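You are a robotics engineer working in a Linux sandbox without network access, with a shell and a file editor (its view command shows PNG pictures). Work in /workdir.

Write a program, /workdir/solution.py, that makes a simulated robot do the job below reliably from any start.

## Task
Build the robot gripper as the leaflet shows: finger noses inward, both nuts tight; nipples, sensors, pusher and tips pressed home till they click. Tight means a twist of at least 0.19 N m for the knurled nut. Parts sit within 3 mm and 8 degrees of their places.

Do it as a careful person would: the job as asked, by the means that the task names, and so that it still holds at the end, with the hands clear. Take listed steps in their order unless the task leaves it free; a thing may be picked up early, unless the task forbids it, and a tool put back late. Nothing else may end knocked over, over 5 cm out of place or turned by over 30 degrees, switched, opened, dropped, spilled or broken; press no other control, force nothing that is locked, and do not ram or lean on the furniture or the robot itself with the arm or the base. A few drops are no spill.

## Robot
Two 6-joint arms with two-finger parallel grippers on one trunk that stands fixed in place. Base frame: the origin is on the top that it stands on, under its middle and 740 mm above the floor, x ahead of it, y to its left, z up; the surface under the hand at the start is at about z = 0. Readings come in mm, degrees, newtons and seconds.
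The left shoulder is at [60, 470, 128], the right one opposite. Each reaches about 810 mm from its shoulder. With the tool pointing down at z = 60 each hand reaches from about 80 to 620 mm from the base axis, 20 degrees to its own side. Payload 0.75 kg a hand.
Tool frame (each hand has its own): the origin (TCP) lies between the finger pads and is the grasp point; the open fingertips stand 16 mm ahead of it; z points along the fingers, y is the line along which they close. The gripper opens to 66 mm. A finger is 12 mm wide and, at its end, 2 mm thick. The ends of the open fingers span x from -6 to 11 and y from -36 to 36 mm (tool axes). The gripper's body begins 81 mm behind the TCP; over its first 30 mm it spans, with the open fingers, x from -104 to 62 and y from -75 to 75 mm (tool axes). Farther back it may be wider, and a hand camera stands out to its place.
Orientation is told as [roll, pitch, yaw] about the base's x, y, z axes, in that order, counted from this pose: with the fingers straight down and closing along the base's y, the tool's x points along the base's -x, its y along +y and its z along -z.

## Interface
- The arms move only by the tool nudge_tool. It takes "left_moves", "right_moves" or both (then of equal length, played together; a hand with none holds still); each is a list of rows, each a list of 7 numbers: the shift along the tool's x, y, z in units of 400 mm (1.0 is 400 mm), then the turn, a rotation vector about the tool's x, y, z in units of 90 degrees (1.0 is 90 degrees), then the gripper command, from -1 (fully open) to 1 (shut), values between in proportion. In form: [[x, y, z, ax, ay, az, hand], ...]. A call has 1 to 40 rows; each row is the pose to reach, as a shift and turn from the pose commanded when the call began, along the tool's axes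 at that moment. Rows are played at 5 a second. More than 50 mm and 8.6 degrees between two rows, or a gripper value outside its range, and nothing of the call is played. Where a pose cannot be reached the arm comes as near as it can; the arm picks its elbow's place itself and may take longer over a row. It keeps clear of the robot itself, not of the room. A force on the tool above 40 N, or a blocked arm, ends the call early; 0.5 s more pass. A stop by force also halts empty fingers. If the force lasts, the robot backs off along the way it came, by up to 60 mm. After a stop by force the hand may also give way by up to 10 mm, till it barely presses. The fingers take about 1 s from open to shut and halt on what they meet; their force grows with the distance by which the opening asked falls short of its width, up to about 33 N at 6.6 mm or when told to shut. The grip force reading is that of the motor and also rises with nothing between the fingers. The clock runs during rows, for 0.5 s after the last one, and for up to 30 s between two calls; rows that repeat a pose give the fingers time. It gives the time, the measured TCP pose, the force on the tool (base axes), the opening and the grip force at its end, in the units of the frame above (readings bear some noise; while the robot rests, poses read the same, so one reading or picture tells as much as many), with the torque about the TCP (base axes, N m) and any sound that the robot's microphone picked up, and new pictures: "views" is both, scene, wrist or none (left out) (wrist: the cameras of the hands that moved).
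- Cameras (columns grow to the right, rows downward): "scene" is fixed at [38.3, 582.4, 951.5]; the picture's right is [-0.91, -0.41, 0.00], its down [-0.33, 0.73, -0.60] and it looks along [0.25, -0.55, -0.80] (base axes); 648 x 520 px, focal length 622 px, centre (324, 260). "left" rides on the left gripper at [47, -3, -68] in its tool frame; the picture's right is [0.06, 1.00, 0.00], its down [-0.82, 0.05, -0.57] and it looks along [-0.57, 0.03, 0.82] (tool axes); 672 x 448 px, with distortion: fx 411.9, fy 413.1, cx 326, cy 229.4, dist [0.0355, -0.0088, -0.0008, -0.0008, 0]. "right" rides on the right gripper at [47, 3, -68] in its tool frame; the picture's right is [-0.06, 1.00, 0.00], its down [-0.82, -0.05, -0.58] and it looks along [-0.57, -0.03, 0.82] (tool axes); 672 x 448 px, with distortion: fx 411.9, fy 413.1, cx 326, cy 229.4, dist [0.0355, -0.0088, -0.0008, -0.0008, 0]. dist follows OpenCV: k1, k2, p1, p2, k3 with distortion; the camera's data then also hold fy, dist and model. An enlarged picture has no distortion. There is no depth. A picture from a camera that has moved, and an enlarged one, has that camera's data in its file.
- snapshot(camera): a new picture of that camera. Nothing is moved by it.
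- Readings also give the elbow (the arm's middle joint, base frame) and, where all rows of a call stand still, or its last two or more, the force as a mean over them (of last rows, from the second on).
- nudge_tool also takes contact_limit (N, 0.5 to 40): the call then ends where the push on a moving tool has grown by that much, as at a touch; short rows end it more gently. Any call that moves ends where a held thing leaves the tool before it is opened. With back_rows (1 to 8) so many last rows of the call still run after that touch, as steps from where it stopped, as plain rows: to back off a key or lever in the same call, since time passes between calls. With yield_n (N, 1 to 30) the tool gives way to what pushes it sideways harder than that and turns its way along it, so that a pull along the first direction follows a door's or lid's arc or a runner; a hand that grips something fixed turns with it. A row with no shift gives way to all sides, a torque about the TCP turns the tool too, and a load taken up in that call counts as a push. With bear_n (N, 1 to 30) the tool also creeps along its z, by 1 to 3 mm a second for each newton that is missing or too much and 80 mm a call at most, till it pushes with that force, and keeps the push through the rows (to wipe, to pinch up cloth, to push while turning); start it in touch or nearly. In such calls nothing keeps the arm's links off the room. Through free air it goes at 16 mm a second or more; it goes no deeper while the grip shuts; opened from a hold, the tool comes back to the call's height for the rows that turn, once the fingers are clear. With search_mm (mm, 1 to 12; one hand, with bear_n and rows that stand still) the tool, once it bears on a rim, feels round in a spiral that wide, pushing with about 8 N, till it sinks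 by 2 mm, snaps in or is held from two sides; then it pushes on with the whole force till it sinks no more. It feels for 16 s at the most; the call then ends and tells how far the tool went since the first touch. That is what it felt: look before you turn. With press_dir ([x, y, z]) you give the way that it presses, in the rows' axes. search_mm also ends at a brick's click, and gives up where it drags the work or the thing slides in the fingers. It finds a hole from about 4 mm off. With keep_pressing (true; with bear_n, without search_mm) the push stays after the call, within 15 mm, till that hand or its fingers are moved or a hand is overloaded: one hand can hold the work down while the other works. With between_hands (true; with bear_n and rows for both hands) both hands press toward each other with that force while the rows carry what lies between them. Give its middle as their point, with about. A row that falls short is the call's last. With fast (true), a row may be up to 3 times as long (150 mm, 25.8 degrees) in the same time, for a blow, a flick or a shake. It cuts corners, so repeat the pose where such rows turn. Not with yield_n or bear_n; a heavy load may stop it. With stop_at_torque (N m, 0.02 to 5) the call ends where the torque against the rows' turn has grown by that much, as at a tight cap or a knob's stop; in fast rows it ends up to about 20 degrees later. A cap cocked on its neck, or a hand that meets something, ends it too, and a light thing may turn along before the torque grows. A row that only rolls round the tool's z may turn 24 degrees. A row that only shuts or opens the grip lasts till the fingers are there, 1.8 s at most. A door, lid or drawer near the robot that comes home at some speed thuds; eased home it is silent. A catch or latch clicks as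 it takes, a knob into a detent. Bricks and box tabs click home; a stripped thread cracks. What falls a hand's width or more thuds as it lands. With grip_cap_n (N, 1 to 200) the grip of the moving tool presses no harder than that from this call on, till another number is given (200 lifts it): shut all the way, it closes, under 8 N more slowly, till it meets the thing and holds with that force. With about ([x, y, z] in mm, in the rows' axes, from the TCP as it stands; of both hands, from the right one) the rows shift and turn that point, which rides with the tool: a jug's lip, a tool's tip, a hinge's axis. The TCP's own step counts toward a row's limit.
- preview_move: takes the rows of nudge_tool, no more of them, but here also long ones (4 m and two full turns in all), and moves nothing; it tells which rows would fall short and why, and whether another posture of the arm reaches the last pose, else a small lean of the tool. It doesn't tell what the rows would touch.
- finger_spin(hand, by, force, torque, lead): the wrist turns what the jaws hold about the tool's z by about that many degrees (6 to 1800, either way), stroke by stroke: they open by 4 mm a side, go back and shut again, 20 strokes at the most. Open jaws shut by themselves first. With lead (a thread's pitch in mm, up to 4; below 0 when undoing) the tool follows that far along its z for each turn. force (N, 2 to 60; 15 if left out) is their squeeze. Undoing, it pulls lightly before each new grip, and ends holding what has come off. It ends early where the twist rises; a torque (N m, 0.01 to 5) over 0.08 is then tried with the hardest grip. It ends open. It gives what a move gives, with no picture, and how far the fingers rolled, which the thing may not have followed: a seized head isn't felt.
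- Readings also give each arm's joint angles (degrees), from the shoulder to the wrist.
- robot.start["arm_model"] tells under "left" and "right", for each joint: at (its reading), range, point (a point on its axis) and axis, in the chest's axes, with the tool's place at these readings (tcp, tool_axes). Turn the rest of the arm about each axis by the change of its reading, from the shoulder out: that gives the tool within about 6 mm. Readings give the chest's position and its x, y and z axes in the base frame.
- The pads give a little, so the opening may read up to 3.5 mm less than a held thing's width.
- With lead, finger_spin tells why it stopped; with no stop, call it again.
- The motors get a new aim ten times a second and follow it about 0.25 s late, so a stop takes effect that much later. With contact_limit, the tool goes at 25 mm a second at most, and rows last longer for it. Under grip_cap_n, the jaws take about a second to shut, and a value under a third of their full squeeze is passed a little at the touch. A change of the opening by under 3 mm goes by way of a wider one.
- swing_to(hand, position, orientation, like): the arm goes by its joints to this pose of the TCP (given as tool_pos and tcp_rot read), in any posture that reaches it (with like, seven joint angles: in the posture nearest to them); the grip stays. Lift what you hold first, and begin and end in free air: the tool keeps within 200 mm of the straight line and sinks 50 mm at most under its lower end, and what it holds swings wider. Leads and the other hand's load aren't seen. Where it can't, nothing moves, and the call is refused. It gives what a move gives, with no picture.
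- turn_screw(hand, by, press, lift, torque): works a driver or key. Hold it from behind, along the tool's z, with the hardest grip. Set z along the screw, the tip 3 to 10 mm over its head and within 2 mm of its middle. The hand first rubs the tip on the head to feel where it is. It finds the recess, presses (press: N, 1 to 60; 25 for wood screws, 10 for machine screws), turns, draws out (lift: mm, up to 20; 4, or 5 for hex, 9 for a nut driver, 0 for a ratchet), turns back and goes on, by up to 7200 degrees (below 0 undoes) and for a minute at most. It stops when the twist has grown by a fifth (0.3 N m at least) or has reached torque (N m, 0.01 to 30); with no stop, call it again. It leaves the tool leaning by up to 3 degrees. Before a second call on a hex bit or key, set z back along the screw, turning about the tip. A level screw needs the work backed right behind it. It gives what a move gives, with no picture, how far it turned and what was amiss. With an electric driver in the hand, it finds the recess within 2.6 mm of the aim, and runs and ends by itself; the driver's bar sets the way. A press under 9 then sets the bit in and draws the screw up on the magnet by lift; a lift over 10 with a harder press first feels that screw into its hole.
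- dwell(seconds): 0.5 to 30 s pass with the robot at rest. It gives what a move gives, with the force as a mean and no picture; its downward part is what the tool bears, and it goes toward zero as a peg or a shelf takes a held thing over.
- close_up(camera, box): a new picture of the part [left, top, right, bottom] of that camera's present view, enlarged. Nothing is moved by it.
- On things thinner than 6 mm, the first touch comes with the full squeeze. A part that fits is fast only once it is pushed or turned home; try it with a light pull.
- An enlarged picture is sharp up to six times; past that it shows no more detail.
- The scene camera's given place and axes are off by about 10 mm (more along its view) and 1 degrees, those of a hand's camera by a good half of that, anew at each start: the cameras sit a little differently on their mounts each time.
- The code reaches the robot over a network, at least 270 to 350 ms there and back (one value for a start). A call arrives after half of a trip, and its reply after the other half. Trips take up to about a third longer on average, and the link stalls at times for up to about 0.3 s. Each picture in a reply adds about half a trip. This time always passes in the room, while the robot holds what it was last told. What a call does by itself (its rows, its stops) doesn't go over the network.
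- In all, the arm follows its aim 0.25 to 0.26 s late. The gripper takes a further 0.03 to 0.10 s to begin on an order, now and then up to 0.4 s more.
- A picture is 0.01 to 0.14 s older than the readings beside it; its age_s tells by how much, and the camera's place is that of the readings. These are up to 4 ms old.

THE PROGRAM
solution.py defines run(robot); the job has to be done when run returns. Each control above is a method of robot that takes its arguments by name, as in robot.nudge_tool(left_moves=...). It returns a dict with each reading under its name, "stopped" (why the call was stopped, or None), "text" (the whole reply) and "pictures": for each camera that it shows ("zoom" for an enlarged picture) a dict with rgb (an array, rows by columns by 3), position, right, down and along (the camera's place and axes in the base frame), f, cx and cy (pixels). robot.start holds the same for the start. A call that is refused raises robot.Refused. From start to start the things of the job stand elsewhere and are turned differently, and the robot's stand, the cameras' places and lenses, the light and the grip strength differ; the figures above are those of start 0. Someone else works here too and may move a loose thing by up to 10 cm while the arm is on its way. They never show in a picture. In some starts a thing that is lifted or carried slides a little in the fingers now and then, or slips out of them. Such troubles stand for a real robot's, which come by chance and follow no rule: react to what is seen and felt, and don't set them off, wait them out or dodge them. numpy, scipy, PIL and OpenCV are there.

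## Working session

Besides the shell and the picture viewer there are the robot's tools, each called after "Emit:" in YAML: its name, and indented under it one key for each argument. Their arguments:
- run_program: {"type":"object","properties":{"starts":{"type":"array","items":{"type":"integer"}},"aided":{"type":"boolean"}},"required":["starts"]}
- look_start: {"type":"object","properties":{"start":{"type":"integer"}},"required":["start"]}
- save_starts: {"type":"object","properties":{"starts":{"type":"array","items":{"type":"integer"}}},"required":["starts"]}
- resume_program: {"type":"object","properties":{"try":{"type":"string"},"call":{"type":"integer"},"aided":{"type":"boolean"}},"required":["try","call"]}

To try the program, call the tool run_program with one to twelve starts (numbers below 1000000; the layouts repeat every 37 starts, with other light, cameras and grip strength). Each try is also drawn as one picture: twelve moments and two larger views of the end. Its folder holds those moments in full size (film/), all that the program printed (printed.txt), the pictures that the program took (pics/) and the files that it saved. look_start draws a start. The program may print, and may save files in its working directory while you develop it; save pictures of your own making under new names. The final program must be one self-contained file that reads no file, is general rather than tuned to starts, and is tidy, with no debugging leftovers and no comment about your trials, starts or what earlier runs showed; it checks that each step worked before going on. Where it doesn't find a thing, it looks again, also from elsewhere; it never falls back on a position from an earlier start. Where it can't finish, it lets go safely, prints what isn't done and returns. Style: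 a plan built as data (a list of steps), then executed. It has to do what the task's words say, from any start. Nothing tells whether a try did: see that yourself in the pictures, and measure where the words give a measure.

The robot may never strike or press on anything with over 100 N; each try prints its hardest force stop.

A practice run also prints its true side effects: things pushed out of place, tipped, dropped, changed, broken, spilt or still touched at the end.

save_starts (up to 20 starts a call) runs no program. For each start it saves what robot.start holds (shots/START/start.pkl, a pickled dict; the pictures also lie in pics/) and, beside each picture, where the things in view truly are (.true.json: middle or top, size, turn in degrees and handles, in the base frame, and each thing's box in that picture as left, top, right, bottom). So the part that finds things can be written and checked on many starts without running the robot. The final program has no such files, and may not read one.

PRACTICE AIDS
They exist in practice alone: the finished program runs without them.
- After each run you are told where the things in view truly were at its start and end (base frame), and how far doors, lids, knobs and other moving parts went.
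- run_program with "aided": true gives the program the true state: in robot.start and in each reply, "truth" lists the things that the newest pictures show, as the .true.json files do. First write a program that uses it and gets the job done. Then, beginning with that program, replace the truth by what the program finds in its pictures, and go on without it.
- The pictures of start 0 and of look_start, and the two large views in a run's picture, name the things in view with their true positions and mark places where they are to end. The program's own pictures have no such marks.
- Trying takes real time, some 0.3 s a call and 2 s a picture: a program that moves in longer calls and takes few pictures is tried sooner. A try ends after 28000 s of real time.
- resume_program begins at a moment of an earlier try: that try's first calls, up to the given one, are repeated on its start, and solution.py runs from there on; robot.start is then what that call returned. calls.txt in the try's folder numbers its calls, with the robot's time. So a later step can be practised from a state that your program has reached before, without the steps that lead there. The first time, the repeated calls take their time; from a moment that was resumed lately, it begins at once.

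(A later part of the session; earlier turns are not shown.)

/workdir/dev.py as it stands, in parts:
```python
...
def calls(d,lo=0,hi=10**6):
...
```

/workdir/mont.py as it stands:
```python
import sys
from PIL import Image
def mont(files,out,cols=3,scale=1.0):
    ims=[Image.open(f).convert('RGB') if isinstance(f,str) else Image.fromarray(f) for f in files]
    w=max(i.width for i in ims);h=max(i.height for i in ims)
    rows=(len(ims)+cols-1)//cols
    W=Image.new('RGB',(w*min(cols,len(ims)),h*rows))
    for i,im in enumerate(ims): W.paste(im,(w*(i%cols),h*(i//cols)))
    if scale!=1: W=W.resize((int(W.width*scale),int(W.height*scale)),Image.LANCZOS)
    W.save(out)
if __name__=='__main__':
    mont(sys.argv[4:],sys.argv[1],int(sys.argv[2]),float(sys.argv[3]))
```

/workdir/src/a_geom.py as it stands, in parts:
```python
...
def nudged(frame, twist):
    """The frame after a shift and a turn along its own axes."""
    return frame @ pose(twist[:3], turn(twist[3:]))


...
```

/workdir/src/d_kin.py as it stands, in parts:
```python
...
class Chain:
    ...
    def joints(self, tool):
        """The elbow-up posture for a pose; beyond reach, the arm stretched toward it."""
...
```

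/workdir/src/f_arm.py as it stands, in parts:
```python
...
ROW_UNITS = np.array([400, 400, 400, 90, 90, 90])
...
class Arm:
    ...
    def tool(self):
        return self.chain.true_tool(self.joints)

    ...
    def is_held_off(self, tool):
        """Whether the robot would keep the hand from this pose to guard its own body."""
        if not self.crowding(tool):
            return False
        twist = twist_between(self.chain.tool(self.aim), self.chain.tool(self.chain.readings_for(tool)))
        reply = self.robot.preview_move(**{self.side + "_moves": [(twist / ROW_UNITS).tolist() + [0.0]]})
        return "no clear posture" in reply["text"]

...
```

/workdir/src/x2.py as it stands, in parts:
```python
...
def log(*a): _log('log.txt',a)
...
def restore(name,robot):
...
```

```bash
cd /workdir && python3 - <<'E'
from dev import *
b=restore('/workdir/runs/045_start7/s199.pkl',None);a=b.arms[1]
for n,name,k,r in calls('045_start7',200,238):
    if name=='preview_move':
        row=np.array(k.get('right_moves',[[0]*7])[0][:6])*ROW_UNITS
        T=nudged(a.chain.tool(a.aim),row)
        print(n,T[:3,3].round(),T[:3,2].round(2),a.chain.joints(T).round(),r['text'][44:260].replace('\n',' ').replace("the arm would meet the robot's body",'BODY').replace('no clear posture reaches the last pose from here','NOCLEAR')[:130])
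    elif n>236: print(n,r['text'][r['text'].find('right_elbow'):].replace('\n',' '))
E
```

```text
200 [  88. -363.   33.] [ 0.14 -0.31 -0.94] [ 90. -20. 154.  -9.  64. 158.] oint 6 at its end (1 is at the shoulder); short by 73.0 mm and 48.0 degrees; NOCLEAR)
201 [  93. -358.   33.] [-0.21 -0.1  -0.97] [ 61. -25. 156.   9.  60.  28.] he arm would meet the robot's body; short by 28.0 mm and 10.0 degrees; NOCLEAR)
202 [  92. -357.   33.] [-0.18 -0.14 -0.97] [ 65. -24. 156.   7.  61.  18.] he arm would meet the robot's body; short by 22.0 mm and 7.0 degrees; NOCLEAR)
203 [  91. -357.   33.] [-0.14 -0.18 -0.97] [ 69. -23. 155.   4.  61.   9.] he arm would meet the robot's body; short by 16.0 mm and 4.0 degrees; NOCLEAR)
204 [  90. -357.   33.] [-0.09 -0.21 -0.98] [ 73. -23. 155.   1.  61.   0.] he arm would meet the robot's body; short by 9.0 mm and 2.0 degrees; NOCLEAR)
205 [  88. -357.   33.] [-0.03 -0.22 -0.98] [ 77. -23. 155.  -1.  61.  -9.] he arm would meet the robot's body; short by 19.0 mm and 3.0 degrees; NOCLEAR)
206 [  87. -358.   32.] [ 0.02 -0.21 -0.98] [ 82. -24. 156.  -4.  61. -18.] he arm would meet the robot's body; short by 28.0 mm and 3.0 degrees; NOCLEAR)
207 [  86. -359.   32.] [ 0.08 -0.19 -0.98] [ 86. -26. 157.  -6.  60. -28.] he arm would meet the robot's body; short by 32.0 mm and 3.0 degrees; NOCLEAR)
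208 [  91. -357.   35.] [-0.38 -0.19 -0.9 ] [  55.  -15.  152.   13.   67. -160.] he arm would meet the robot's body; short by 24.0 mm and 8.0 degrees; NOCLEAR)
209 [  88. -362.   33.] [ 0.17 -0.37 -0.91] [ 92. -16. 152. -10.  66. 161.] oint 6 at its end (1 is at the shoulder); short by 68.0 mm and 45.0 degrees; NOCLEAR)
210 [  96. -356.   33.] [-0.42 -0.09 -0.9 ] [ 48. -16. 153.  16.  65.  26.] he arm would meet the robot's body; short by 23.0 mm and 10.0 degrees; NOCLEAR)
211 [  95. -355.   33.] [-0.38 -0.19 -0.9 ] [ 54. -14. 151.  12.  66.  19.] he arm would meet the robot's body; short by 18.0 mm and 7.0 degrees; NOCLEAR)
212 [  93. -355.   32.] [-0.32 -0.28 -0.91] [ 60. -12. 150.   9.  67.  13.] he arm would meet the robot's body; short by 11.0 mm and 4.0 degrees; NOCLEAR)
213 [  92. -354.   32.] [-0.24 -0.35 -0.91] [ 67. -12. 149.   5.  67.   7.] 
214 [  91. -354.   62.] [-0.24 -0.35 -0.91] [ 67. -17. 146.   5.  76.   7.] he arm would meet the robot's body; short by 4.0 mm and 1.0 degrees; NOCLEAR)
215 [  90. -355.   32.] [-0.14 -0.4  -0.91] [ 73. -11. 149.   1.  67.   0.] 
216 [  90. -355.   62.] [-0.14 -0.39 -0.91] [ 73. -17. 146.   1.  76.   0.] he arm would meet the robot's body; short by 5.0 mm and 1.0 degrees; NOCLEAR; it does with the tool turned by [7.0, -12.0, 4.0] de
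217 [  88. -355.   32.] [-0.03 -0.41 -0.91] [ 80. -12. 149.  -2.  67.  -6.] he arm would meet the robot's body; short by 4.0 mm and 1.0 degrees; NOCLEAR)
218 [  87. -356.   31.] [ 0.07 -0.41 -0.91] [ 87. -13. 150.  -6.  67. -12.] he arm would meet the robot's body; short by 17.0 mm and 3.0 degrees; NOCLEAR)
219 [  85. -358.   31.] [ 0.17 -0.37 -0.91] [ 93. -15. 152. -10.  66. -18.] he arm would meet the robot's body; short by 25.0 mm and 3.0 degrees; NOCLEAR)
220 [  94. -356.   35.] [-0.58 -0.13 -0.81] [  43.   -7.  150.   19.   71. -161.] he arm would meet the robot's body; short by 20.0 mm and 6.0 degrees; NOCLEAR)
221 [  93. -355.   35.] [-0.52 -0.27 -0.81] [  51.   -5.  147.   14.   72. -165.] he arm would meet the robot's body; short by 16.0 mm and 5.0 degrees; NOCLEAR)
222 [  92. -355.   34.] [-0.44 -0.39 -0.81] [  58.   -4.  145.   10.   73. -170.] he arm would meet the robot's body; short by 8.0 mm and 3.0 degrees; NOCLEAR)
223 [  87. -360.   33.] [ 0.26 -0.52 -0.82] [ 97.  -6. 148. -12.  72. 167.] oint 6 at its end (1 is at the shoulder); short by 55.0 mm and 37.0 degrees; NOCLEAR)
224 [  86. -362.   33.] [ 0.38 -0.43 -0.82] [104.  -8. 150. -16.  70. 162.] he arm would meet the robot's body; short by 25.0 mm and 15.0 degrees; NOCLEAR)
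225 [  98. -355.   32.] [-0.58 -0.13 -0.81] [ 42.  -6. 149.  18.  70.  19.] he arm would meet the robot's body; short by 16.0 mm and 8.0 degrees; NOCLEAR)
226 [  97. -353.   32.] [-0.52 -0.27 -0.81] [ 50.  -4. 146.  14.  72.  14.] he arm would meet the robot's body; short by 10.0 mm and 4.0 degrees; NOCLEAR)
227 [  95. -353.   31.] [-0.44 -0.39 -0.81] [ 58.  -2. 145.  10.  73.  10.] he arm would meet the robot's body; short by 4.0 mm and 1.0 degrees; NOCLEAR)
228 [  93. -352.   31.] [-0.32 -0.49 -0.81] [ 66.  -2. 144.   6.  74.   5.] 
229 [  92. -352.   61.] [-0.32 -0.49 -0.81] [ 66.  -7. 142.   5.  81.   6.] he arm would meet the robot's body; short by 3.0 mm and 1.0 degrees; NOCLEAR; it does with the tool turned by [9.0, -26.0, 12.0] d
230 [  90. -353.   31.] [-0.18 -0.55 -0.81] [ 74.  -1. 143.   1.  74.   1.] 
231 [  90. -353.   61.] [-0.18 -0.55 -0.81] [ 74.  -7. 141.   1.  81.   1.] 
232 [  90. -353.  101.] [-0.18 -0.55 -0.81] [ 74. -13. 138.   1.  91.   0.] 
233 [  88. -353.   31.] [-0.03 -0.58 -0.81] [ 81.  -2. 144.  -3.  73.  -4.] 
234 [  88. -353.   61.] [-0.04 -0.58 -0.81] [ 81.  -7. 142.  -3.  81.  -5.] he arm would meet the robot's body; short by 6.0 mm and 1.0 degrees; NOCLEAR; it does with the tool turned by [22.0, 16.0, -13.0] 
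237 right_elbow: [58.2, -476.9, 434.0] right hand out of reach, approached as far as the arm can: row 5 (row 5: the arm would meet the robot's body; short by 4.0 mm and 0.0 degrees) right joints allow a turn about the tool's z of: [170.0, -170.0] chest position: [-0.0, 0.0, 128.0] chest axes: [[1.0, 0.0, 0.0], [0.0, 1.0, 0.0], [0.0, 0.0, 1.0]]
238 right_elbow: [57.9, -476.0, 434.1] right hand out of reach, approached as far as the arm can: row 1 (row 1: the arm would meet the robot's body; short by 10.0 mm and 1.0 degrees) right joints allow a turn about the tool's z of: [170.0, -170.0] chest position: [-0.0, 0.0, 128.0] chest axes: [[1.0, 0.0, 0.0], [0.0, 1.0, 0.0], [0.0, 0.0, 1.0]]
```

```bash
cd /workdir && awk '$1>=170 && $1<=215 || /PRESS|LOOSE/' runs/045_start10/log.txt | grep -v "TRUTH\|SURVEY\|STEP\|TRUE" | cut -c1-140 | head -48; echo;  awk '$1>=108 && $1<=138' runs/045_start5/log.txt | grep -v "TRUTH\|SURVEY\|STEP\|TRUE" | cut -c1-140 | head -30
```

```text
170 r shut miss [ 0.5 -0.3 -1. ] [ 0. -0.1 0. ] F [2.6, -0.1, 3.6] open 12.7
171 held 0.77 122 [ 0.43 0.03 0.43 0.14 0.05 -0. ]
174 held 0.79 122 [ 0.1 0.01 0.21 -0.01 0.15 0. ]
174 stack 0.86 0.83 395 [-0.01 -0.05 -0.24 -0.06 -0.03 -0.03]
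175 held 0.78 122 [ 0.05 -0.01 0.04 -0.07 -0.02 0. ]
175 stack 0.85 0.83 397 [-0.36 -0.24 -0.29 0.03 0.03 0.03]
176 r level 7 miss [ 0.4 -0.6 -2.1] [-0.3 0. 0.1] F [2.5, 3.8, 1.7] open 12.7
177 r level 3 miss [ 0.4 -0. -0.5] [-0.1 -0.1 -0. ] F [2.5, 3.2, 1.9] open 12.7
178 r level -4 miss [ 0.2 -0.1 2.1] [ 0. -0. -0.1] F [0.9, 1.5, 2.1] open 12.7
179 r rubbed miss [-1.1 -1.4 -5.5] [-0.5 -0.2 0.4] F [-0.8, -1.0, -0.4] open 12.7
180 r down miss [-0.4 -1.3 0.4] [-0.5 -0.4 0.3] F [3.1, 3.8, 8.8] open 12.7 snap
181 HEARD pop
182 r open pos [252.8 -0.3 35.2] F [0.4, 2.9, -2.2] open 29.4
183 stack 0.83 0.82 603 [ 0.08 -0.59 0.01 -0.07 0.06 -0.27]
183 seated sensor 0.76 137 [-0.1 0.08 -0.23 0.05 -0.09 -0. ]
PRESS AGAIN snappop
186 seen sensor 0.75 0.69 136 [ 0.09 0.04 -0.18 0.03 -0.01 -0.02]
188 r at part miss [ 0.6 0.2 -0.2] [ 0.3 0.4 -0.3] F [0.9, 2.5, 2.6] open 27.6
189 r shut miss [-0. 0.3 -0.7] [ 0.2 0.5 -0.4] F [0.3, 1.8, 6.3] open 12.7 snap
190 r pressed 8 miss [-0.3 0.1 -0.1] [ 0.1 -0.2 0.1] F [2.6, 6.9, 13.6] open 12.7
190 held 0.72 122 [ 0.31 -0.08 0.1 -0.24 -0.15 0. ]
191 r pressed 14 miss [-0.4 -0. -0.2] [ 0.3 -0.2 0.2] F [-1.7, -2.7, 17.0] open 12.7
191 held 0.73 123 [ 0.17 -0.05 0.09 -0.08 -0.39 0. ]
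192 r pressed 20 miss [-0.8 -0.8 -3. ] [ 0.3 -0.1 0.3] F [4.1, 8.9, 24.1] open 12.7
192 held 0.4 123 [-0.56 0.11 0.2 0.07 -0.17 0. ] SLID 0.74 118 [-0.43 0.04 3.22 0.04 -0.05 0.01]
194 r open pos [252.2 -1.9 32.6] F [2.6, 5.4, -0.8] open 29.4
LOOSE -0.2324733127275067
198 seen sensor 0.77 0.73 137 [ 0.51 -0.18 -0.16 0.01 -0.02 -0.02]
200 r at part miss [ 0.4 0.1 -0.2] [ 0.1 -0. 0.1] F [0.5, 2.3, 3.0] open 28.5
201 r shut miss [ 0.1 -0.1 -1.1] [-0. 0. 0.1] F [2.8, 2.3, 4.8] open 12.7
202 HEARD pop
202 held 0.83 121 [-0.05 0.01 0.16 0.08 0.11 0. ]
205 held 0.81 121 [0.05 0.01 0.12 0.04 0.1 0. ]
205 stack 0.85 0.84 422 [-0.42 -0.01 -0.42 -0.04 0.06 -0.16]
206 held 0.79 121 [ 0.05 -0.01 0.05 -0.05 -0.05 0. ]
206 stack 0.84 0.83 403 [ 0.23 -0.25 -0.22 0.01 -0.02 0.08]
207 r level 7 miss [-1.3 -0.6 -4. ] [-0.3 -0. 0.4] F [2.3, 4.1, 1.9] open 12.7
208 r level 3 miss [-1.4 -0.6 -1.6] [-0.2 -0.2 0.4] F [0.7, 1.2, 0.5] open 12.7
209 r level -4 miss [0.6 0.4 3.3] [ 0.1 -0.7 -0.1] F [1.8, 2.9, 4.9] open 12.7
210 r rubbed miss [-1.1 -1.6 -3.6] [-0.6 -0.7 -0. ] F [-1.3, -7.0, -0.4] open 12.7
211 r down miss [-0.6 -0.9 1.8] [-0.4 -0.8 0.1] F [0.5, 1.2, 4.3] open 12.7
212 r pressed 8 miss [-0.5 -1.3 0.5] [-0.4 -0.8 0. ] F [2.1, 5.7, 11.6] open 12.7 snap
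212 held 0.76 121 [ 0.01 -0.1 -0.08 -0.26 -0.18 0. ]
214 r open pos [251.9 -2.2 35.5] F [1.2, 4.6, -2.3] open 29.4
215 stack 0.83 0.82 603 [-0.11 -0.53 -0.19 0.05 0.1 -0.36]
215 seated sensor 0.73 137 [-0.01 0.07 -0.15 0.05 -0.1 0. ]

108 held 0.73 112 [ 0.01 -0.02 -0.05 -0.2 0.01 -0. ]
108 stack 0.66 0.58 258 [-0.17 0.56 0.93 0.12 0.02 0.08]
109 held 0.73 112 [-0.06 0.15 -0.05 0.29 0.02 0. ]
109 stack 0.88 0.86 262 [-0.4 0.56 0.98 0.06 -0.01 -0.13]
110 l level 7 miss [-0.5 0.1 -0.2] [ 0. -0. 0.2] F [1.4, -0.6, 2.8] open 12.5
111 l level 3 miss [-1. -0.4 -0.7] [ 0.2 -0.1 -0.1] F [1.8, 0.1, 3.0] open 12.5
112 l level -4 miss [-0.5 -0.3 0.4] [ 0.3 -0.5 0.2] F [0.2, -0.7, 2.7] open 12.5
113 l down miss [-0.2 0.1 0.3] [ 0.2 -0.7 0.1] F [0.6, -1.8, 4.5] open 12.5 snap
114 HEARD pop
115 l open pos [174.6 126.4 36.9] F [1.1, 0.9, -1.2] open 29.6
116 stack 0.71 0.66 503 [ 0.37 -0.06 0.77 0.26 0.12 0.13]
116 seated sensor 0.69 144 [-0.02 0.1 -0.13 0.09 -0.07 -0.03]
119 seen sensor 0.67 0.64 143 [ 0.33 -0.11 -0.11 0.02 -0.04 -0.25]
121 l at part miss [0.1 1. 0.1] [0.1 0.1 0. ] F [-0.8, -0.8, 3.0] open 28.1
122 l shut miss [-0. 0.8 -0.3] [0. 0.1 0. ] F [-0.3, -1.6, 5.6] open 12.5 snap
123 l pressed 8 miss [ 0.2 -0. -0.5] [ 0.2 -0.2 -0.3] F [0.7, -2.4, 15.4] open 12.5
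123 held 0.61 114 [-0.01 -0.22 0.29 0.43 -0.19 0. ]
124 l pressed 14 miss [ 0.2 -0.5 -0.5] [ 0.4 -0.4 -0.4] F [0.7, -1.9, 17.9] open 12.5
124 held 0.63 115 [ 0.05 0.13 0.21 0.28 -0.02 0. ]
125 l pressed 20 miss [ 0.5 0. -3.3] [ 0.5 -0.6 -0.4] F [-0.2, -0.7, 19.0] open 12.5
125 held 0.41 116 [-0. 0.41 0.15 0.82 -0. -0.01] SLID 0.68 116 [-0.12 -0.39 3.27 -0.42 0.21 0. ]
127 l open pos [175.9 126.5 32.6] F [-1.3, -0.5, 0.5] open 29.6
131 seen sensor 0.67 0.66 143 [-0. -0.02 -0.09 0.03 0.01 -0.16]
133 l at part miss [-0.5 0.7 -0.8] [ 0.2 -0. 0.1] F [0.5, 0.1, 2.4] open 27.7
134 l shut miss [-0.1 1. -1. ] [ 0.1 -0.2 0. ] F [0.8, -0.8, 6.6] open 12.5
135 HEARD pop
135 held 0.7 113 [-0.07 -0.43 0.29 -0.31 -0.01 0. ]
138 held 0.67 113 [-0. 0.02 0.07 0.01 0.05 0. ]
138 stack 0.61 0.56 250 [ 0.97 0.25 -0.79 -0.07 0.02 -0.15]
```

```bash
cd /workdir && python3 - <<'E'
import glob,re
for d in sorted(glob.glob('runs/045_start*')):
    L=open(d+'/log.txt').read().split('\n');hd=''
    for i,l in enumerate(L):
        if l.startswith('##'): hd=l
        if 'NOT SEATED' in l:
            j=max(k for k in range(i) if 'level 7' in L[k])
            print('---',d[5:],re.sub(r'cost.*lean','lean',hd)[:40],hd[hd.rfind('['):])
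            for k in range(j-3,i+1):
                if ' held ' in L[k] and k>j or 'TRUTH' in L[k] or 'level 7' in L[k]: continue
                print('  ',re.sub(r' open .*| \[[^\]]*\] F',' ',L[k])[:84])
E
```

```text
--- 045_start12 ## 475 nut 0 [ 340. -349.] right direct  [69. 39. 59. 0. 73. -1.]
   486 stack 0.65 0.6 754 [ 0.1 1.85 -0.02 0.06 0.06 -0.33]
   487 held 0.97 96 [-0.03 -0.05 0.04 -0.04 -0. 0. ]
   487 stack 0.69 0.54 979 [-0.02 -1.16 0.82 -0.38 0.12 -0. ]
   489 r level 3 miss [-0.1 1.3 1.6]  [-0.4, 1.8, 2.5] 
   490 r level -4 miss [-0.1 1.4 3.6]  [3.8, 6.7, 10.7] 
   491 r rubbed miss [-1.4 2.6 -0.3]  [-0.7, -1.4, 4.3] 
   NOT SEATED [-1.38 2.63 6.74]
--- 045_start12 ## 723 tip 0 [ 379. -138.] right direct  [66. 33. 64. -2. 63. 7.]
   734 held 0.97 83 [ 0.07 -0.02 -0.08 -0.08 0.12 0. ]
   734 stack 0.66 0.64 1249 [ 0.6 0.43 -0.19 -0.06 -0.52 -0.21]
   734 base 0.82 341 [-0.74 -0.24 0.2 0. 0.84 1.74]
   736 r level 3 miss [1.6 0.4 0.2]  [0.5, 1.4, 2.3] 
   737 r level -4 miss [4.8 0.9 4.2]  [4.1, 7.1, 9.8] 
   738 r rubbed miss [2.8 0.3 0.1]  [3.0, 3.2, 7.4] 
   NOT SEATED [2.75 0.27 8.15]
--- 045_start12 ## 723 tip 0 [ 379. -138.] right direct  [66. 33. 64. -2. 63. 7.]
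   741 held 0.96 83 [ 0. -0.01 -0.02 -0.02 -0.01 0. ]
   741 stack 0.67 0.64 1180 [ 0.07 0.04 -0.61 -0.03 -0.23 -0.16]
   741 base 0.88 240 [-0.23 0.05 -0.3 -0.2 0.21 0.61]
   743 r level 3 miss [0.5 1. 2.1]  [5.5, 10.2, 1.9] 
   744 r level -4 miss [2.8 1. 4.8]  [-4.9, -9.2, 3.1] 
   745 r rubbed miss [3.2 0.8 0.6]  [0.3, 1.0, 9.6] 
   NOT SEATED [3.21 0.83 8.56]
--- 045_start13 ## 63 sensor 0 [128. 64.] left direct le [-54. 15. 108. 0. 57. -14.]
   72 stack 0.94 0.93 316 [ 0.37 0.7 -0.05 -0.14 0.08 0.05]
   73 held 0.71 116 [-0.02 0.04 0.04 0.07 0.02 -0. ]
   73 stack 0.86 0.84 345 [-0.37 0.02 -0.16 0.02 0.01 0.01]
   75 l level 3 miss [0.1 0.6 0.9]  [-1.7, 0.4, 2.3] 
   76 l level -4 miss [ 0.6 -0.6 3.7]  [-1.3, 0.3, 6.2] 
   77 l rubbed miss [ 0.3 0.3 -2.4]  [1.4, -3.4, 1.2] 
   NOT SEATED [0.28 0.28 7.58]
--- 045_start13 ## 63 sensor 0 [128. 64.] left direct le [-54. 15. 108. 0. 57. -14.]
   79 stack 0.93 0.92 317 [ 0.09 -0.36 0.02 -0.16 0.08 0.02]
   80 held 0.74 113 [-0.06 0.02 0.03 -0.01 0.12 0. ]
   80 stack 0.86 0.85 337 [ 0.45 0.6 -0.03 0.03 0.02 -0.02]
   82 l level 3 miss [-0.7 -0.9 1. ]  [1.1, 0.0, 2.4] 
   83 l level -4 miss [ 0. -1.5 4.1]  [0.2, -1.0, 11.4] 
   84 l rubbed miss [ 0.3 -1.7 0.2]  [0.0, 0.2, 7.5] 
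   NOT SEATED [ 0.32 -1.7 10.15]
--- 045_start13 ## 211 nipple 0 [ 509. -536.] right dire [70. 46. 55. -4. 69. 22.]
   221 stack 0.86 0.85 417 [-1.33 1.63 -0.46 0.18 0.05 0.08]
   222 held 0.89 174 [-0. 0.01 -0.01 0.03 -0.01 0.04]
   222 stack 0.91 0.88 344 [ 0.45 0.27 -0.03 0.12 -0.01 -0.04]
   224 r level 3 miss [-0.7 -0.1 0.3]  [0.6, 3.6, 2.5] 
   225 r level -4 miss [-0.4 -0. 0.8]  [1.5, 2.5, 3.7] 
   226 r down miss [-0.4 -0.4 0.8]  [-0.2, -3.1, 4.0] 
   227 r pressed 8 miss [-0.3 -0.3 0.4]  [1.4, 9.1, 13.8] 
   228 r pressed 14 miss [-0.2 -0.4 0.5]  [1.3, 3.1, 19.6] 
   229 r pressed 20 miss [-0.1 -0.5 0.6]  [0.0, 1.0, 25.5] 
   NOT SEATED [-0.1 -0.47 0.59]
--- 045_start13 ## 264 pin 0 [133. 118.] left direct lea [-52. 24. 94. 0. 62. 49.]
   277 stack 0.89 0.84 412 [ 0.57 -0.31 -0.4 0.12 -0.03 0.05]
   278 held 0.84 35 [ 0.01 0.01 0.06 -0.02 -0.02 0. ]
   278 stack 0.86 0.84 559 [-0.5 -0.15 0.05 0.03 -0.1 -0.03]
   280 l level 3 miss [-0.1 -0.3 0.4]  [0.0, -0.3, 2.0] 
   281 l level -4 miss [-0.3 -0.4 1.6]  [1.2, -0.8, 3.1] 
   282 l rubbed miss [-0.7 -0.3 -5.4]  [1.2, 2.3, 1.0] 
   283 l down miss [-0.5 -0.3 0.2]  [-1.5, 1.3, 2.3] 
   284 l pressed 3 miss [-0.4 -0.3 -0.8]  [1.7, -2.6, 5.6] 
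   285 l pressed 7 miss [-0.7 -1.8 2. ]  [-0.8, 3.2, 11.2] 
   NOT SEATED [-0.85 -1.72 2.05]
--- 045_start19 ## 579 pusher 0 [ 332. -224.] right dire [69. 40. 60. 2. 61. -5.]
   591 held 0.89 82 [ 0.04 -0.14 0.17 0.02 0.28 -0.01]
   591 stack 0.77 0.67 878 [-0.3 -0.76 -0.32 0.18 0.11 0.01]
   591 base 0.87 112 [ 0.18 -0.13 0.04 0.14 -0.41 0. ]
   593 r level 3 miss [-0. 0. -1.5]  [-1.7, -3.6, 1.7] 
   594 r level -4 miss [0.7 2.5 4.8]  [-1.9, -4.7, 3.9] 
   595 r rubbed miss [-0.7 3.6 0.8]  [0.2, -0.6, 6.9] 
   NOT SEATED [-0.73 3.61 8.81]
--- 045_start5 ## 421 pusher 0 [ 273. -357.] right dire [ 75. 32. 71. 3. 67. -18.]
   433 held 0.87 92 [-0.06 -0.05 0.15 0.09 -0.19 0. ]
   433 stack 0.68 0.66 1313 [-0.1 -0.28 0.33 -0.13 -0.11 -0.08]
   433 base 0.86 63 [ 0.24 0.44 0.04 -0.02 0.32 0. ]
   435 r level 3 miss [-0.2 0.7 -1.4]  [1.2, 2.6, 3.2] 
   436 r level -4 miss [0.3 2.2 4.2]  [1.3, 5.7, 9.9] 
   437 r rubbed miss [-0.3 1.2 0.4]  [-0.5, -4.4, 5.5] 
   NOT SEATED [-0.31 1.23 8.37]
--- 045_start5 ## 421 pusher 0 [ 273. -357.] right dire [ 75. 32. 71. 3. 67. -18.]
   440 held 0.87 92 [-0.1 -0.04 0.21 0.27 -0.06 0. ]
   440 stack 0.71 0.69 1311 [-0.12 -0.1 0.49 -0.12 -0.04 -0.09]
   440 base 0.86 66 [0.14 0.38 0.03 0.23 0.19 0. ]
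   442 r level 3 miss [ 0.5 0.8 -0.7]  [0.3, -0.8, 0.5] 
   443 r level -4 miss [0.8 3.7 4.4]  [1.4, 6.0, 10.0] 
   444 r rubbed miss [-0.3 2.1 0.1]  [-0.9, -3.6, 4.9] 
   NOT SEATED [-0.35 2.15 8.1 ]
--- 045_start8 ## 508 nut 0 [416. -31.] left direct lea [-48. 20. 91. -1. 48. 4.]
   524 stack 0.72 0.51 91 [ 0.87 -0.13 -0.07 -0.04 -0.01 -0.09]
   525 held 0.99 96 [ 0.03 -0.01 -0. -0.02 -0.04 -0. ]
   525 stack 0.78 0.67 229 [-0.38 -0.31 0.17 -0.02 0.14 0.1 ]
   527 l level 3 miss [0.3 1.2 0.3]  [0.2, -1.7, 2.4] 
   528 l level -4 miss [0.4 0.8 4.2]  [-3.7, 2.9, 5.6] 
   529 l rubbed miss [1.7 0.7 0.6]  [2.1, -2.5, 5.1] 
   NOT SEATED [1.66 0.66 7.56]
--- 045_start8 ## 873 tip 0 [192. -23.] left direct lea [-51. 12. 94. 0. 74. 1.]
   885 held 0.88 71 [-0.04 -0.07 -0.01 -0.22 0.07 -0. ]
   885 stack 0.69 0.57 856 [-0.5 0.16 -0.86 -0.05 -0.12 0.37]
   885 base 0.65 258 [-1.06 1.23 -0.15 -0.09 0.28 0.49]
   887 l level 3 miss [ 0.5 -0.6 0.6]  [0.8, -0.2, 3.6] 
   888 l level -4 miss [ 3.3 -3. 4.3]  [4.1, -3.8, 11.7] 
   889 l rubbed miss [ 0.9 -1.1 -2.2]  [2.6, -3.9, 6.9] 
   NOT SEATED [ 0.94 -1.12 5.79]
```

```bash
cd /workdir && nproc && cat src/e_world.py
```

```text
2

# ---------------------------------------------------------------- the map of the table

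JITTER = spread(0.3, 0.3, 0.3, 0.1, 0.1, 0.1)
FLAT = [0, 1, 5]


@dataclass(eq=False)
class Thing:
    """Something on the table; `evidence` tells how well the pictures bore it out."""
    kind: str
    place: np.ndarray
    shape: Shape = None
    evidence: float = 0.0

    def __post_init__(self):
        self.shape = self.shape or SHAPES[self.kind]

    @property
    def body(self):
        return self.place @ self.shape.rest

    @property
    def spot(self):
        return self.place[:2, 3]

    def distances(self, points):
        return self.shape.distances(apply(inverse(self.place), points))


def gap_between(shape, place, things):
    """The least distance of the shape at this place from any of the things, up to 30."""
    gap, back, corners = 30.0, inverse(place), apply(place, shape.corners)
    for thing in things:
        middle = apply(thing.place, thing.shape.middle)
        if shape.distances(apply(back, [middle]))[0] - thing.shape.radius < gap:
            edges = apply(back @ thing.place, thing.shape.creases(4.0)[:, :3])
            gap = min(gap, shape.distances(edges).min(), thing.distances(corners).min())
    return gap


class Shot(Picture):
    """A picture of a hand camera, with the readings that go with it."""

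    def __init__(self, data, chain, joints, opening):
        super().__init__(data)
        self.chain, self.joints = chain, joints
        self.jaws = jaws_shape(opening)
        self.blocked = self.cover([(self.jaws, inverse(chain.mount))], 5)
        self.sightings = {}
        self.refresh()

    def refresh(self):
        self.camera = self.chain.camera(self.joints)
        self.slopes = self.chain.camera_slopes(self.joints)

    def frame(self, thing):
        return inverse(self.camera) @ thing.place

    def ground(self, pixels, height=0.0):
        """Where the pixels' rays come down to this height."""
        rays = self.rays(pixels) @ self.camera[:3, :3].T
        return self.camera[:3, 3] + rays * (height - self.camera[2, 3]) / np.minimum(rays[..., 2:], -0.05)

    def share(self, thing):
        """How much of the thing lies in the free part of the picture."""
        seen = apply(self.frame(thing), thing.shape.creases(4.0)[:, :3])
        return float(np.mean(self.shows(self.project(seen)) & (seen[:, 2] > 15)))

    def before(self, thing, things):
        """The (shape, frame) pairs of the things that may hide some of this one."""
        ray = apply(self.frame(thing), thing.shape.middle)
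        others = [(other.shape, self.frame(other)) for other in things if other is not thing]
        return [(shape, frame) for shape, frame in others
                if length(np.cross(unit(ray), apply(frame, shape.middle))) < shape.radius + thing.shape.radius]

    @cached_property
    def grey(self):
        """The colour of the bare table."""
        return np.median(self.colours(~self.blocked)[::17], 0)

    def coloured_like(self, kind, mask):
        """The share of the masked pixels that have the colour of this kind of thing."""
        logs = np.log((self.colours(mask) + 8) / (self.grey + 8))
        tint = np.array(TINTS.get(kind, (0, 0)))
        alike = length(logs[:, :2] - logs[:, 1:] - tint) < 0.15 + 0.35 * length(tint)
        if kind in ("cover", "rack", "pusher"):
            alike &= logs[:, 1] > -0.1 if kind == "pusher" else logs[:, 1] < -0.2
        return alike.sum() / max(len(alike), 1)

    def blobs(self, things, gap):
        """The clusters of edges on the table that none of the things explains."""
        busy = (self.gradient[0] > 2.0) & ~self.blocked
        busy &= ~self.cover([(thing.shape, self.frame(thing)) for thing in things], 5)
        _, labels, stats, _ = cv2.connectedComponentsWithStats(busy.astype(np.uint8))
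        busy &= stats[labels, cv2.CC_STAT_AREA] > 10
        brush = cv2.getStructuringElement(cv2.MORPH_ELLIPSE, (gap, gap))
        count, labels = cv2.connectedComponents(cv2.dilate(busy.astype(np.uint8), brush))
        for label in range(1, count):
            mask = busy & (labels == label)
            pixels = np.argwhere(mask)[:, ::-1]
            points = self.ground(pixels, 15)
            slant = length(points - self.camera[:3, 3]) / self.camera[2, 3]
            usable = (slant < 1.75) & (abs(points[:, 0] - 320) < 400) & (abs(points[:, 1]) < 600)
            if usable.sum() > 40:
                spot, radius = cv2.minEnclosingCircle(points[usable, :2].astype(np.float32))
                whole = self.shows(np.argwhere(labels == label)[:, ::-1], 1).all()
                yield Blob(self, np.nonzero(mask), np.array(spot), radius, slant.mean() + (not whole))


@dataclass
class Blob:
    shot: Shot
    mask: tuple
    spot: np.ndarray
    radius: float
    awkwardness: float


class Map:
    """The places of the things and the errors of the arms, fitted to all sightings together."""

    def __init__(self, chains):
        self.chains = list(chains)
        self.things, self.shots, self.jaw_sightings, self.failed_grasps = [], [], [], []
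        self.counts = {**LARGE, **SMALL}
        self.built = SHAPES["flange"]
        self.fixtures = [Thing("trunk", pose())]
        self.fixtures += [Thing("mount", flat_pose(*chain.shoulder[:2])) for chain in self.chains]
        self.adjust()

    def columns(self):
        sizes = [len(chain.errors) for chain in self.chains] + [3] * len(self.things)
        blocks = np.split(np.arange(sum(sizes)), np.cumsum(sizes)[:-1])
        return dict(zip(self.chains + self.things, blocks)), sum(sizes)

    def adjust(self, rounds=2):
        self.index, size = self.columns()
        for _ in range(rounds):
            stiffness, pull = np.eye(size) / 30 ** 2, np.zeros(size)
            for columns, slopes, weights, errors in self._terms():
                stiffness[np.ix_(columns, columns)] += slopes.T @ weights @ slopes
                pull[columns] += slopes.T @ weights @ errors
            self.covariance = np.linalg.inv(stiffness)
            step = self.covariance @ pull
            for chain in self.chains:
                chain.errors = chain.errors + step[self.index[chain]]
            for thing in self.things:
                x, y, yaw = step[self.index[thing]]
                thing.place = thing.place @ flat_pose(x, y, 0, yaw)
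            for shot in self.shots:
                shot.refresh()

    def _terms(self):
        for chain in self.chains:
            yield self.index[chain], np.eye(len(chain.errors)), np.diag(chain.DOUBTS ** -2), -chain.errors
        for chain, frame, weights in self.jaw_sightings:
            yield (self.index[chain][12:], -retell(inverse(chain.mount)), weights,
                   twist_between(inverse(chain.mount), frame))
        for shot in self.shots:
            if shot.sightings:
                yield self._shot_term(shot)

    def _shot_term(self, shot):
        things = list(shot.sightings)
        by_camera = np.vstack([-retell(shot.frame(thing)) for thing in things])
        errors = [twist_between(shot.frame(thing), shot.sightings[thing][0]) for thing in things]
        trust = [shot.sightings[thing][1] for thing in things]
        weights = block_diag(*trust)
        for _ in range(3):
            gain = np.linalg.solve(by_camera.T @ weights @ by_camera + np.linalg.inv(JITTER), by_camera.T @ weights)
            rests = errors - (by_camera @ gain @ np.ravel(errors)).reshape(-1, 6)
            reduced = weights - weights @ by_camera @ gain
            weights = block_diag(*(own / (1 + rest @ own @ rest / 30) for own, rest in zip(trust, rests)))
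        columns = np.concatenate([self.index[item] for item in [shot.chain] + things])
        slopes = np.c_[by_camera @ shot.slopes, np.kron(np.eye(len(things)), np.eye(6)[:, FLAT])]
        return columns, slopes, reduced, np.ravel(errors)

    def slack(self, shot, thing, shift=0.5, yaw=0.5):
        """The covariance of where the thing is expected in the shot, if it may be so far off."""
        by_camera = -retell(shot.frame(thing))
        columns, slopes = self.index[shot.chain], by_camera @ shot.slopes
        if thing in self.index:
            columns, slopes = np.r_[columns, self.index[thing]], np.c_[slopes, np.eye(6)[:, FLAT]]
        return (slopes @ self.covariance[np.ix_(columns, columns)] @ slopes.T
                + by_camera @ JITTER @ by_camera.T + spread(shift, shift, 0.1, 0.05, 0.05, yaw))

    def see_jaws(self, data, chain, opening):
        """Finds from the fingers' outline how the camera sits on its mount."""
        picture, shape = Picture(data), jaws_shape(opening)
        anchor = inverse(chain.mount)
        slack = retell(anchor) @ spread(*chain.DOUBTS[12:]) @ retell(anchor).T
        fits = []
        for depth in range(-15, 16, 5):
            frame = shifted(anchor, (0, 0, depth))
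            for _, shift in picture.likely_shifts(shape, frame, 70, 3, count=1):
                moved = shifted(frame, np.r_[shift * frame[2, 3] / picture.focal, 0])
                fits.append(picture.fit(shape, moved, slack, (14, 10, 6, 4, 2.5, 1.5), anchor=anchor))
        best = max(fits, key=lambda match: match.quality)
        if best.quality > 0.5:
            self.jaw_sightings.append((chain, *best.sighting()))
            self.adjust()

    @property
    def everything(self):
        return self.things + self.fixtures

    def match(self, shot, thing, shift=1.0, yaw=1.0):
        """Looks for the thing where the map expects it."""
        return shot.seek(thing.shape, shot.frame(thing), self.slack(shot, thing, shift, yaw),
                         shot.before(thing, self.everything))

    def sight(self, shot, thing):
        shot.sightings.pop(thing, None)
        if shot.share(thing) > (0.3 if thing.kind in LARGE else 0.7):
            found = self.match(shot, thing)
            if found.quality > 0.6:
                shot.sightings[thing] = found.sighting()
        return thing in shot.sightings

    def of_kind(self, kind):
        return [thing for thing in self.things if thing.kind == kind]

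    def missing(self, kinds):
        return [kind for kind in kinds if len(self.of_kind(kind)) < self.counts[kind]]

    def is_free(self, spot):
        point = np.array([[*spot, 5.0]])
        return all(thing.distances(point)[0] > 5 for thing in self.everything)

    def guess(self, blob, kind, shape):
        """The best match of this shape to the blob, or None if it is no such thing."""
        shot, mixed = blob.shot, len(shape.members) > 1
        if blob.radius < 0.35 * shape.radius or shot.coloured_like(kind, blob.mask) < 0.03:
            return None
        trial = Thing(kind, flat_pose(*blob.spot), shape)
        slack = self.slack(shot, trial, min(abs(blob.radius - shape.radius), 90) / 3 + 3, 10)
        yaws = 360 if abs(shape.rest[2, 2]) < 0.99 else SYMMETRY.get(kind, 0)
        match = shot.seek(shape, shot.frame(trial), slack, shot.before(trial, self.everything), yaws, 4)
        trial.place = shot.camera @ match.frame
        colour = shot.coloured_like(kind, shot.cover([(shape, match.frame)], -1) & ~shot.blocked)
        shown = shot.share(trial) * len(match.points) / (len(shot.outline(shape, match.frame)[0]) + 1)
        if kind in LARGE and not mixed:
            likely = match.quality > 0.7 and colour > 0.65
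        else:
            likely = match.quality > 0.55 and (mixed or colour > 0.4)
        log2('  large', kind, round(match.quality, 2), round(colour, 2), round(shown, 2)) if kind in LARGE and match.quality > 0.65 else 0
        if likely and shown > 0.65 and length(trial.spot - blob.spot) < blob.radius + 5:
            return match
        return None

    def discover_large(self, shot):
        for kind in self.missing(LARGE):
            shape = self.built if kind == "flange" else SHAPES[kind]
            for blob in shot.blobs(self.everything, 25):
                match = self.guess(blob, kind, shape)
                thing = match and Thing(kind, levelled(shot.camera @ match.frame), shape)
                if thing and gap_between(shape, thing.place, self.everything) > -4:
                    self.things.append(thing)
                    if shot in self.shots:
                        shot.sightings[thing] = match.sighting()
                        self.sight_everywhere(thing)
                    break

    def sight_everywhere(self, thing):
        self.adjust()
        for shot in sorted(self.shots, key=lambda shot: -shot.share(thing)):
            if thing not in shot.sightings and self.sight(shot, thing):
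                self.adjust()

    def identify(self, blob, forms, shots):
        """The thing that explains the blob best, judged in several shots; None if there is none."""
        options = []
        for kind, shape in forms:
            match = self.guess(blob, kind, shape)
            if match:
                thing = Thing(kind, levelled(blob.shot.camera @ match.frame), shape)
                views = [shot for shot in shots if shot is not blob.shot and shot.share(thing) > 0.9]
                views.sort(key=lambda shot: length(shot.camera[:2, 3] - thing.spot))
                matches = [self.match(shot, thing, 1, 2) for shot in views[:3]]
                matches = [match] + [view for view in matches if len(view.points) > 10]
                thing.evidence = np.mean([view.evidence for view in matches])
                log2('    ?', blob.spot.round(), round(blob.radius), kind, round(lean_of(shape.rest)), thing.spot.round(), round(thing.evidence, 1), [round(view.quality, 2) for view in matches])
                if np.mean([view.quality for view in matches]) > 0.58:
                    options.append(thing)
        return max(options, key=lambda option: option.evidence, default=None)

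    def discover_small(self, shots, forms):
        """Explains the blobs by these (kind, shape) pairs; of too many of a kind the best are kept."""
        blobs = [blob for shot in shots for blob in shot.blobs(self.everything, 9)]
        for blob in sorted(blobs, key=lambda blob: blob.awkwardness + blob.radius / 100):
            if blob.radius < 70 and self.is_free(blob.spot):
                thing = self.identify(blob, forms, shots)
                if thing and self.is_free(thing.spot):
                    self.things.append(thing)
        for kind in SMALL:
            for thing in sorted(self.of_kind(kind), key=lambda thing: -thing.evidence)[self.counts[kind]:]:
                self.things.remove(thing)

    def discover_missing(self, shots):
        for _ in range(2):
            forms = [(kind, shape) for kind in self.missing(SMALL) for shape in rests(kind)]
            if forms:
                self.discover_small(shots, forms)

    def study(self):
        """Finds the large things, which calibrate the arms, and then the small ones."""
        for _ in range(2):
            for shot in self.shots:
                self.discover_large(shot)
            for thing in self.things:
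                self.sight_everywhere(thing)
        leaflet = self.fixtures[-1]
        views = sorted(self.shots, key=lambda shot: -shot.share(leaflet))[:7]
        twists = [twist_between(shot.frame(leaflet), shot.seek(
            leaflet.shape, shot.frame(leaflet), spread(8, 8, 0.5, 0.1, 0.1, 1.5)).frame) for shot in views]
        leaflet.place = levelled(nudged(leaflet.place, np.median(twists, 0)))
        self.discover_small(self.shots, [(kind, SHAPES[kind]) for kind in SMALL])
        self.discover_missing(self.shots)
        for shot, thing in itertools.product(self.shots, self.things):
            self.sight(shot, thing)
        self.adjust(3)
        self.shots = []

    def review(self, shots):
        """Forgets the things that these shots do not bear out, and looks in them for all that are missing."""
        for thing in list(self.things):
            views = [self.match(shot, thing) for shot in shots
                     if shot.share(thing) > (0.5 if thing.kind in LARGE else 0.9)]
            qualities = [view.quality for view in views if len(view.points) > 15]
            if qualities and np.mean(qualities) < 0.5:
                log('    forget', thing.kind, thing.spot.round(), np.round(qualities, 2))
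                self.things.remove(thing)
        for shot in shots:
            self.discover_large(shot)
        self.discover_missing(shots)

    def find_leaflet(self, data):
        picture, shape, camera = Picture(data), SHAPES["leaflet"], camera_pose(data)
        best = max((picture.seek(shape, inverse(camera) @ flat_pose(x, y), spread(25, 25, 10, 1, 1, 4))
                    for x in (470, 560, 650) for y in (-200, -100, 0, 100, 200, 300)),
                   key=lambda match: match.evidence)
        place = camera @ best.frame
        ray = place[:3, 3] - camera[:3, 3]
        self.fixtures.append(Thing("leaflet", levelled(shifted(place, -ray * place[2, 3] / ray[2]))))
```

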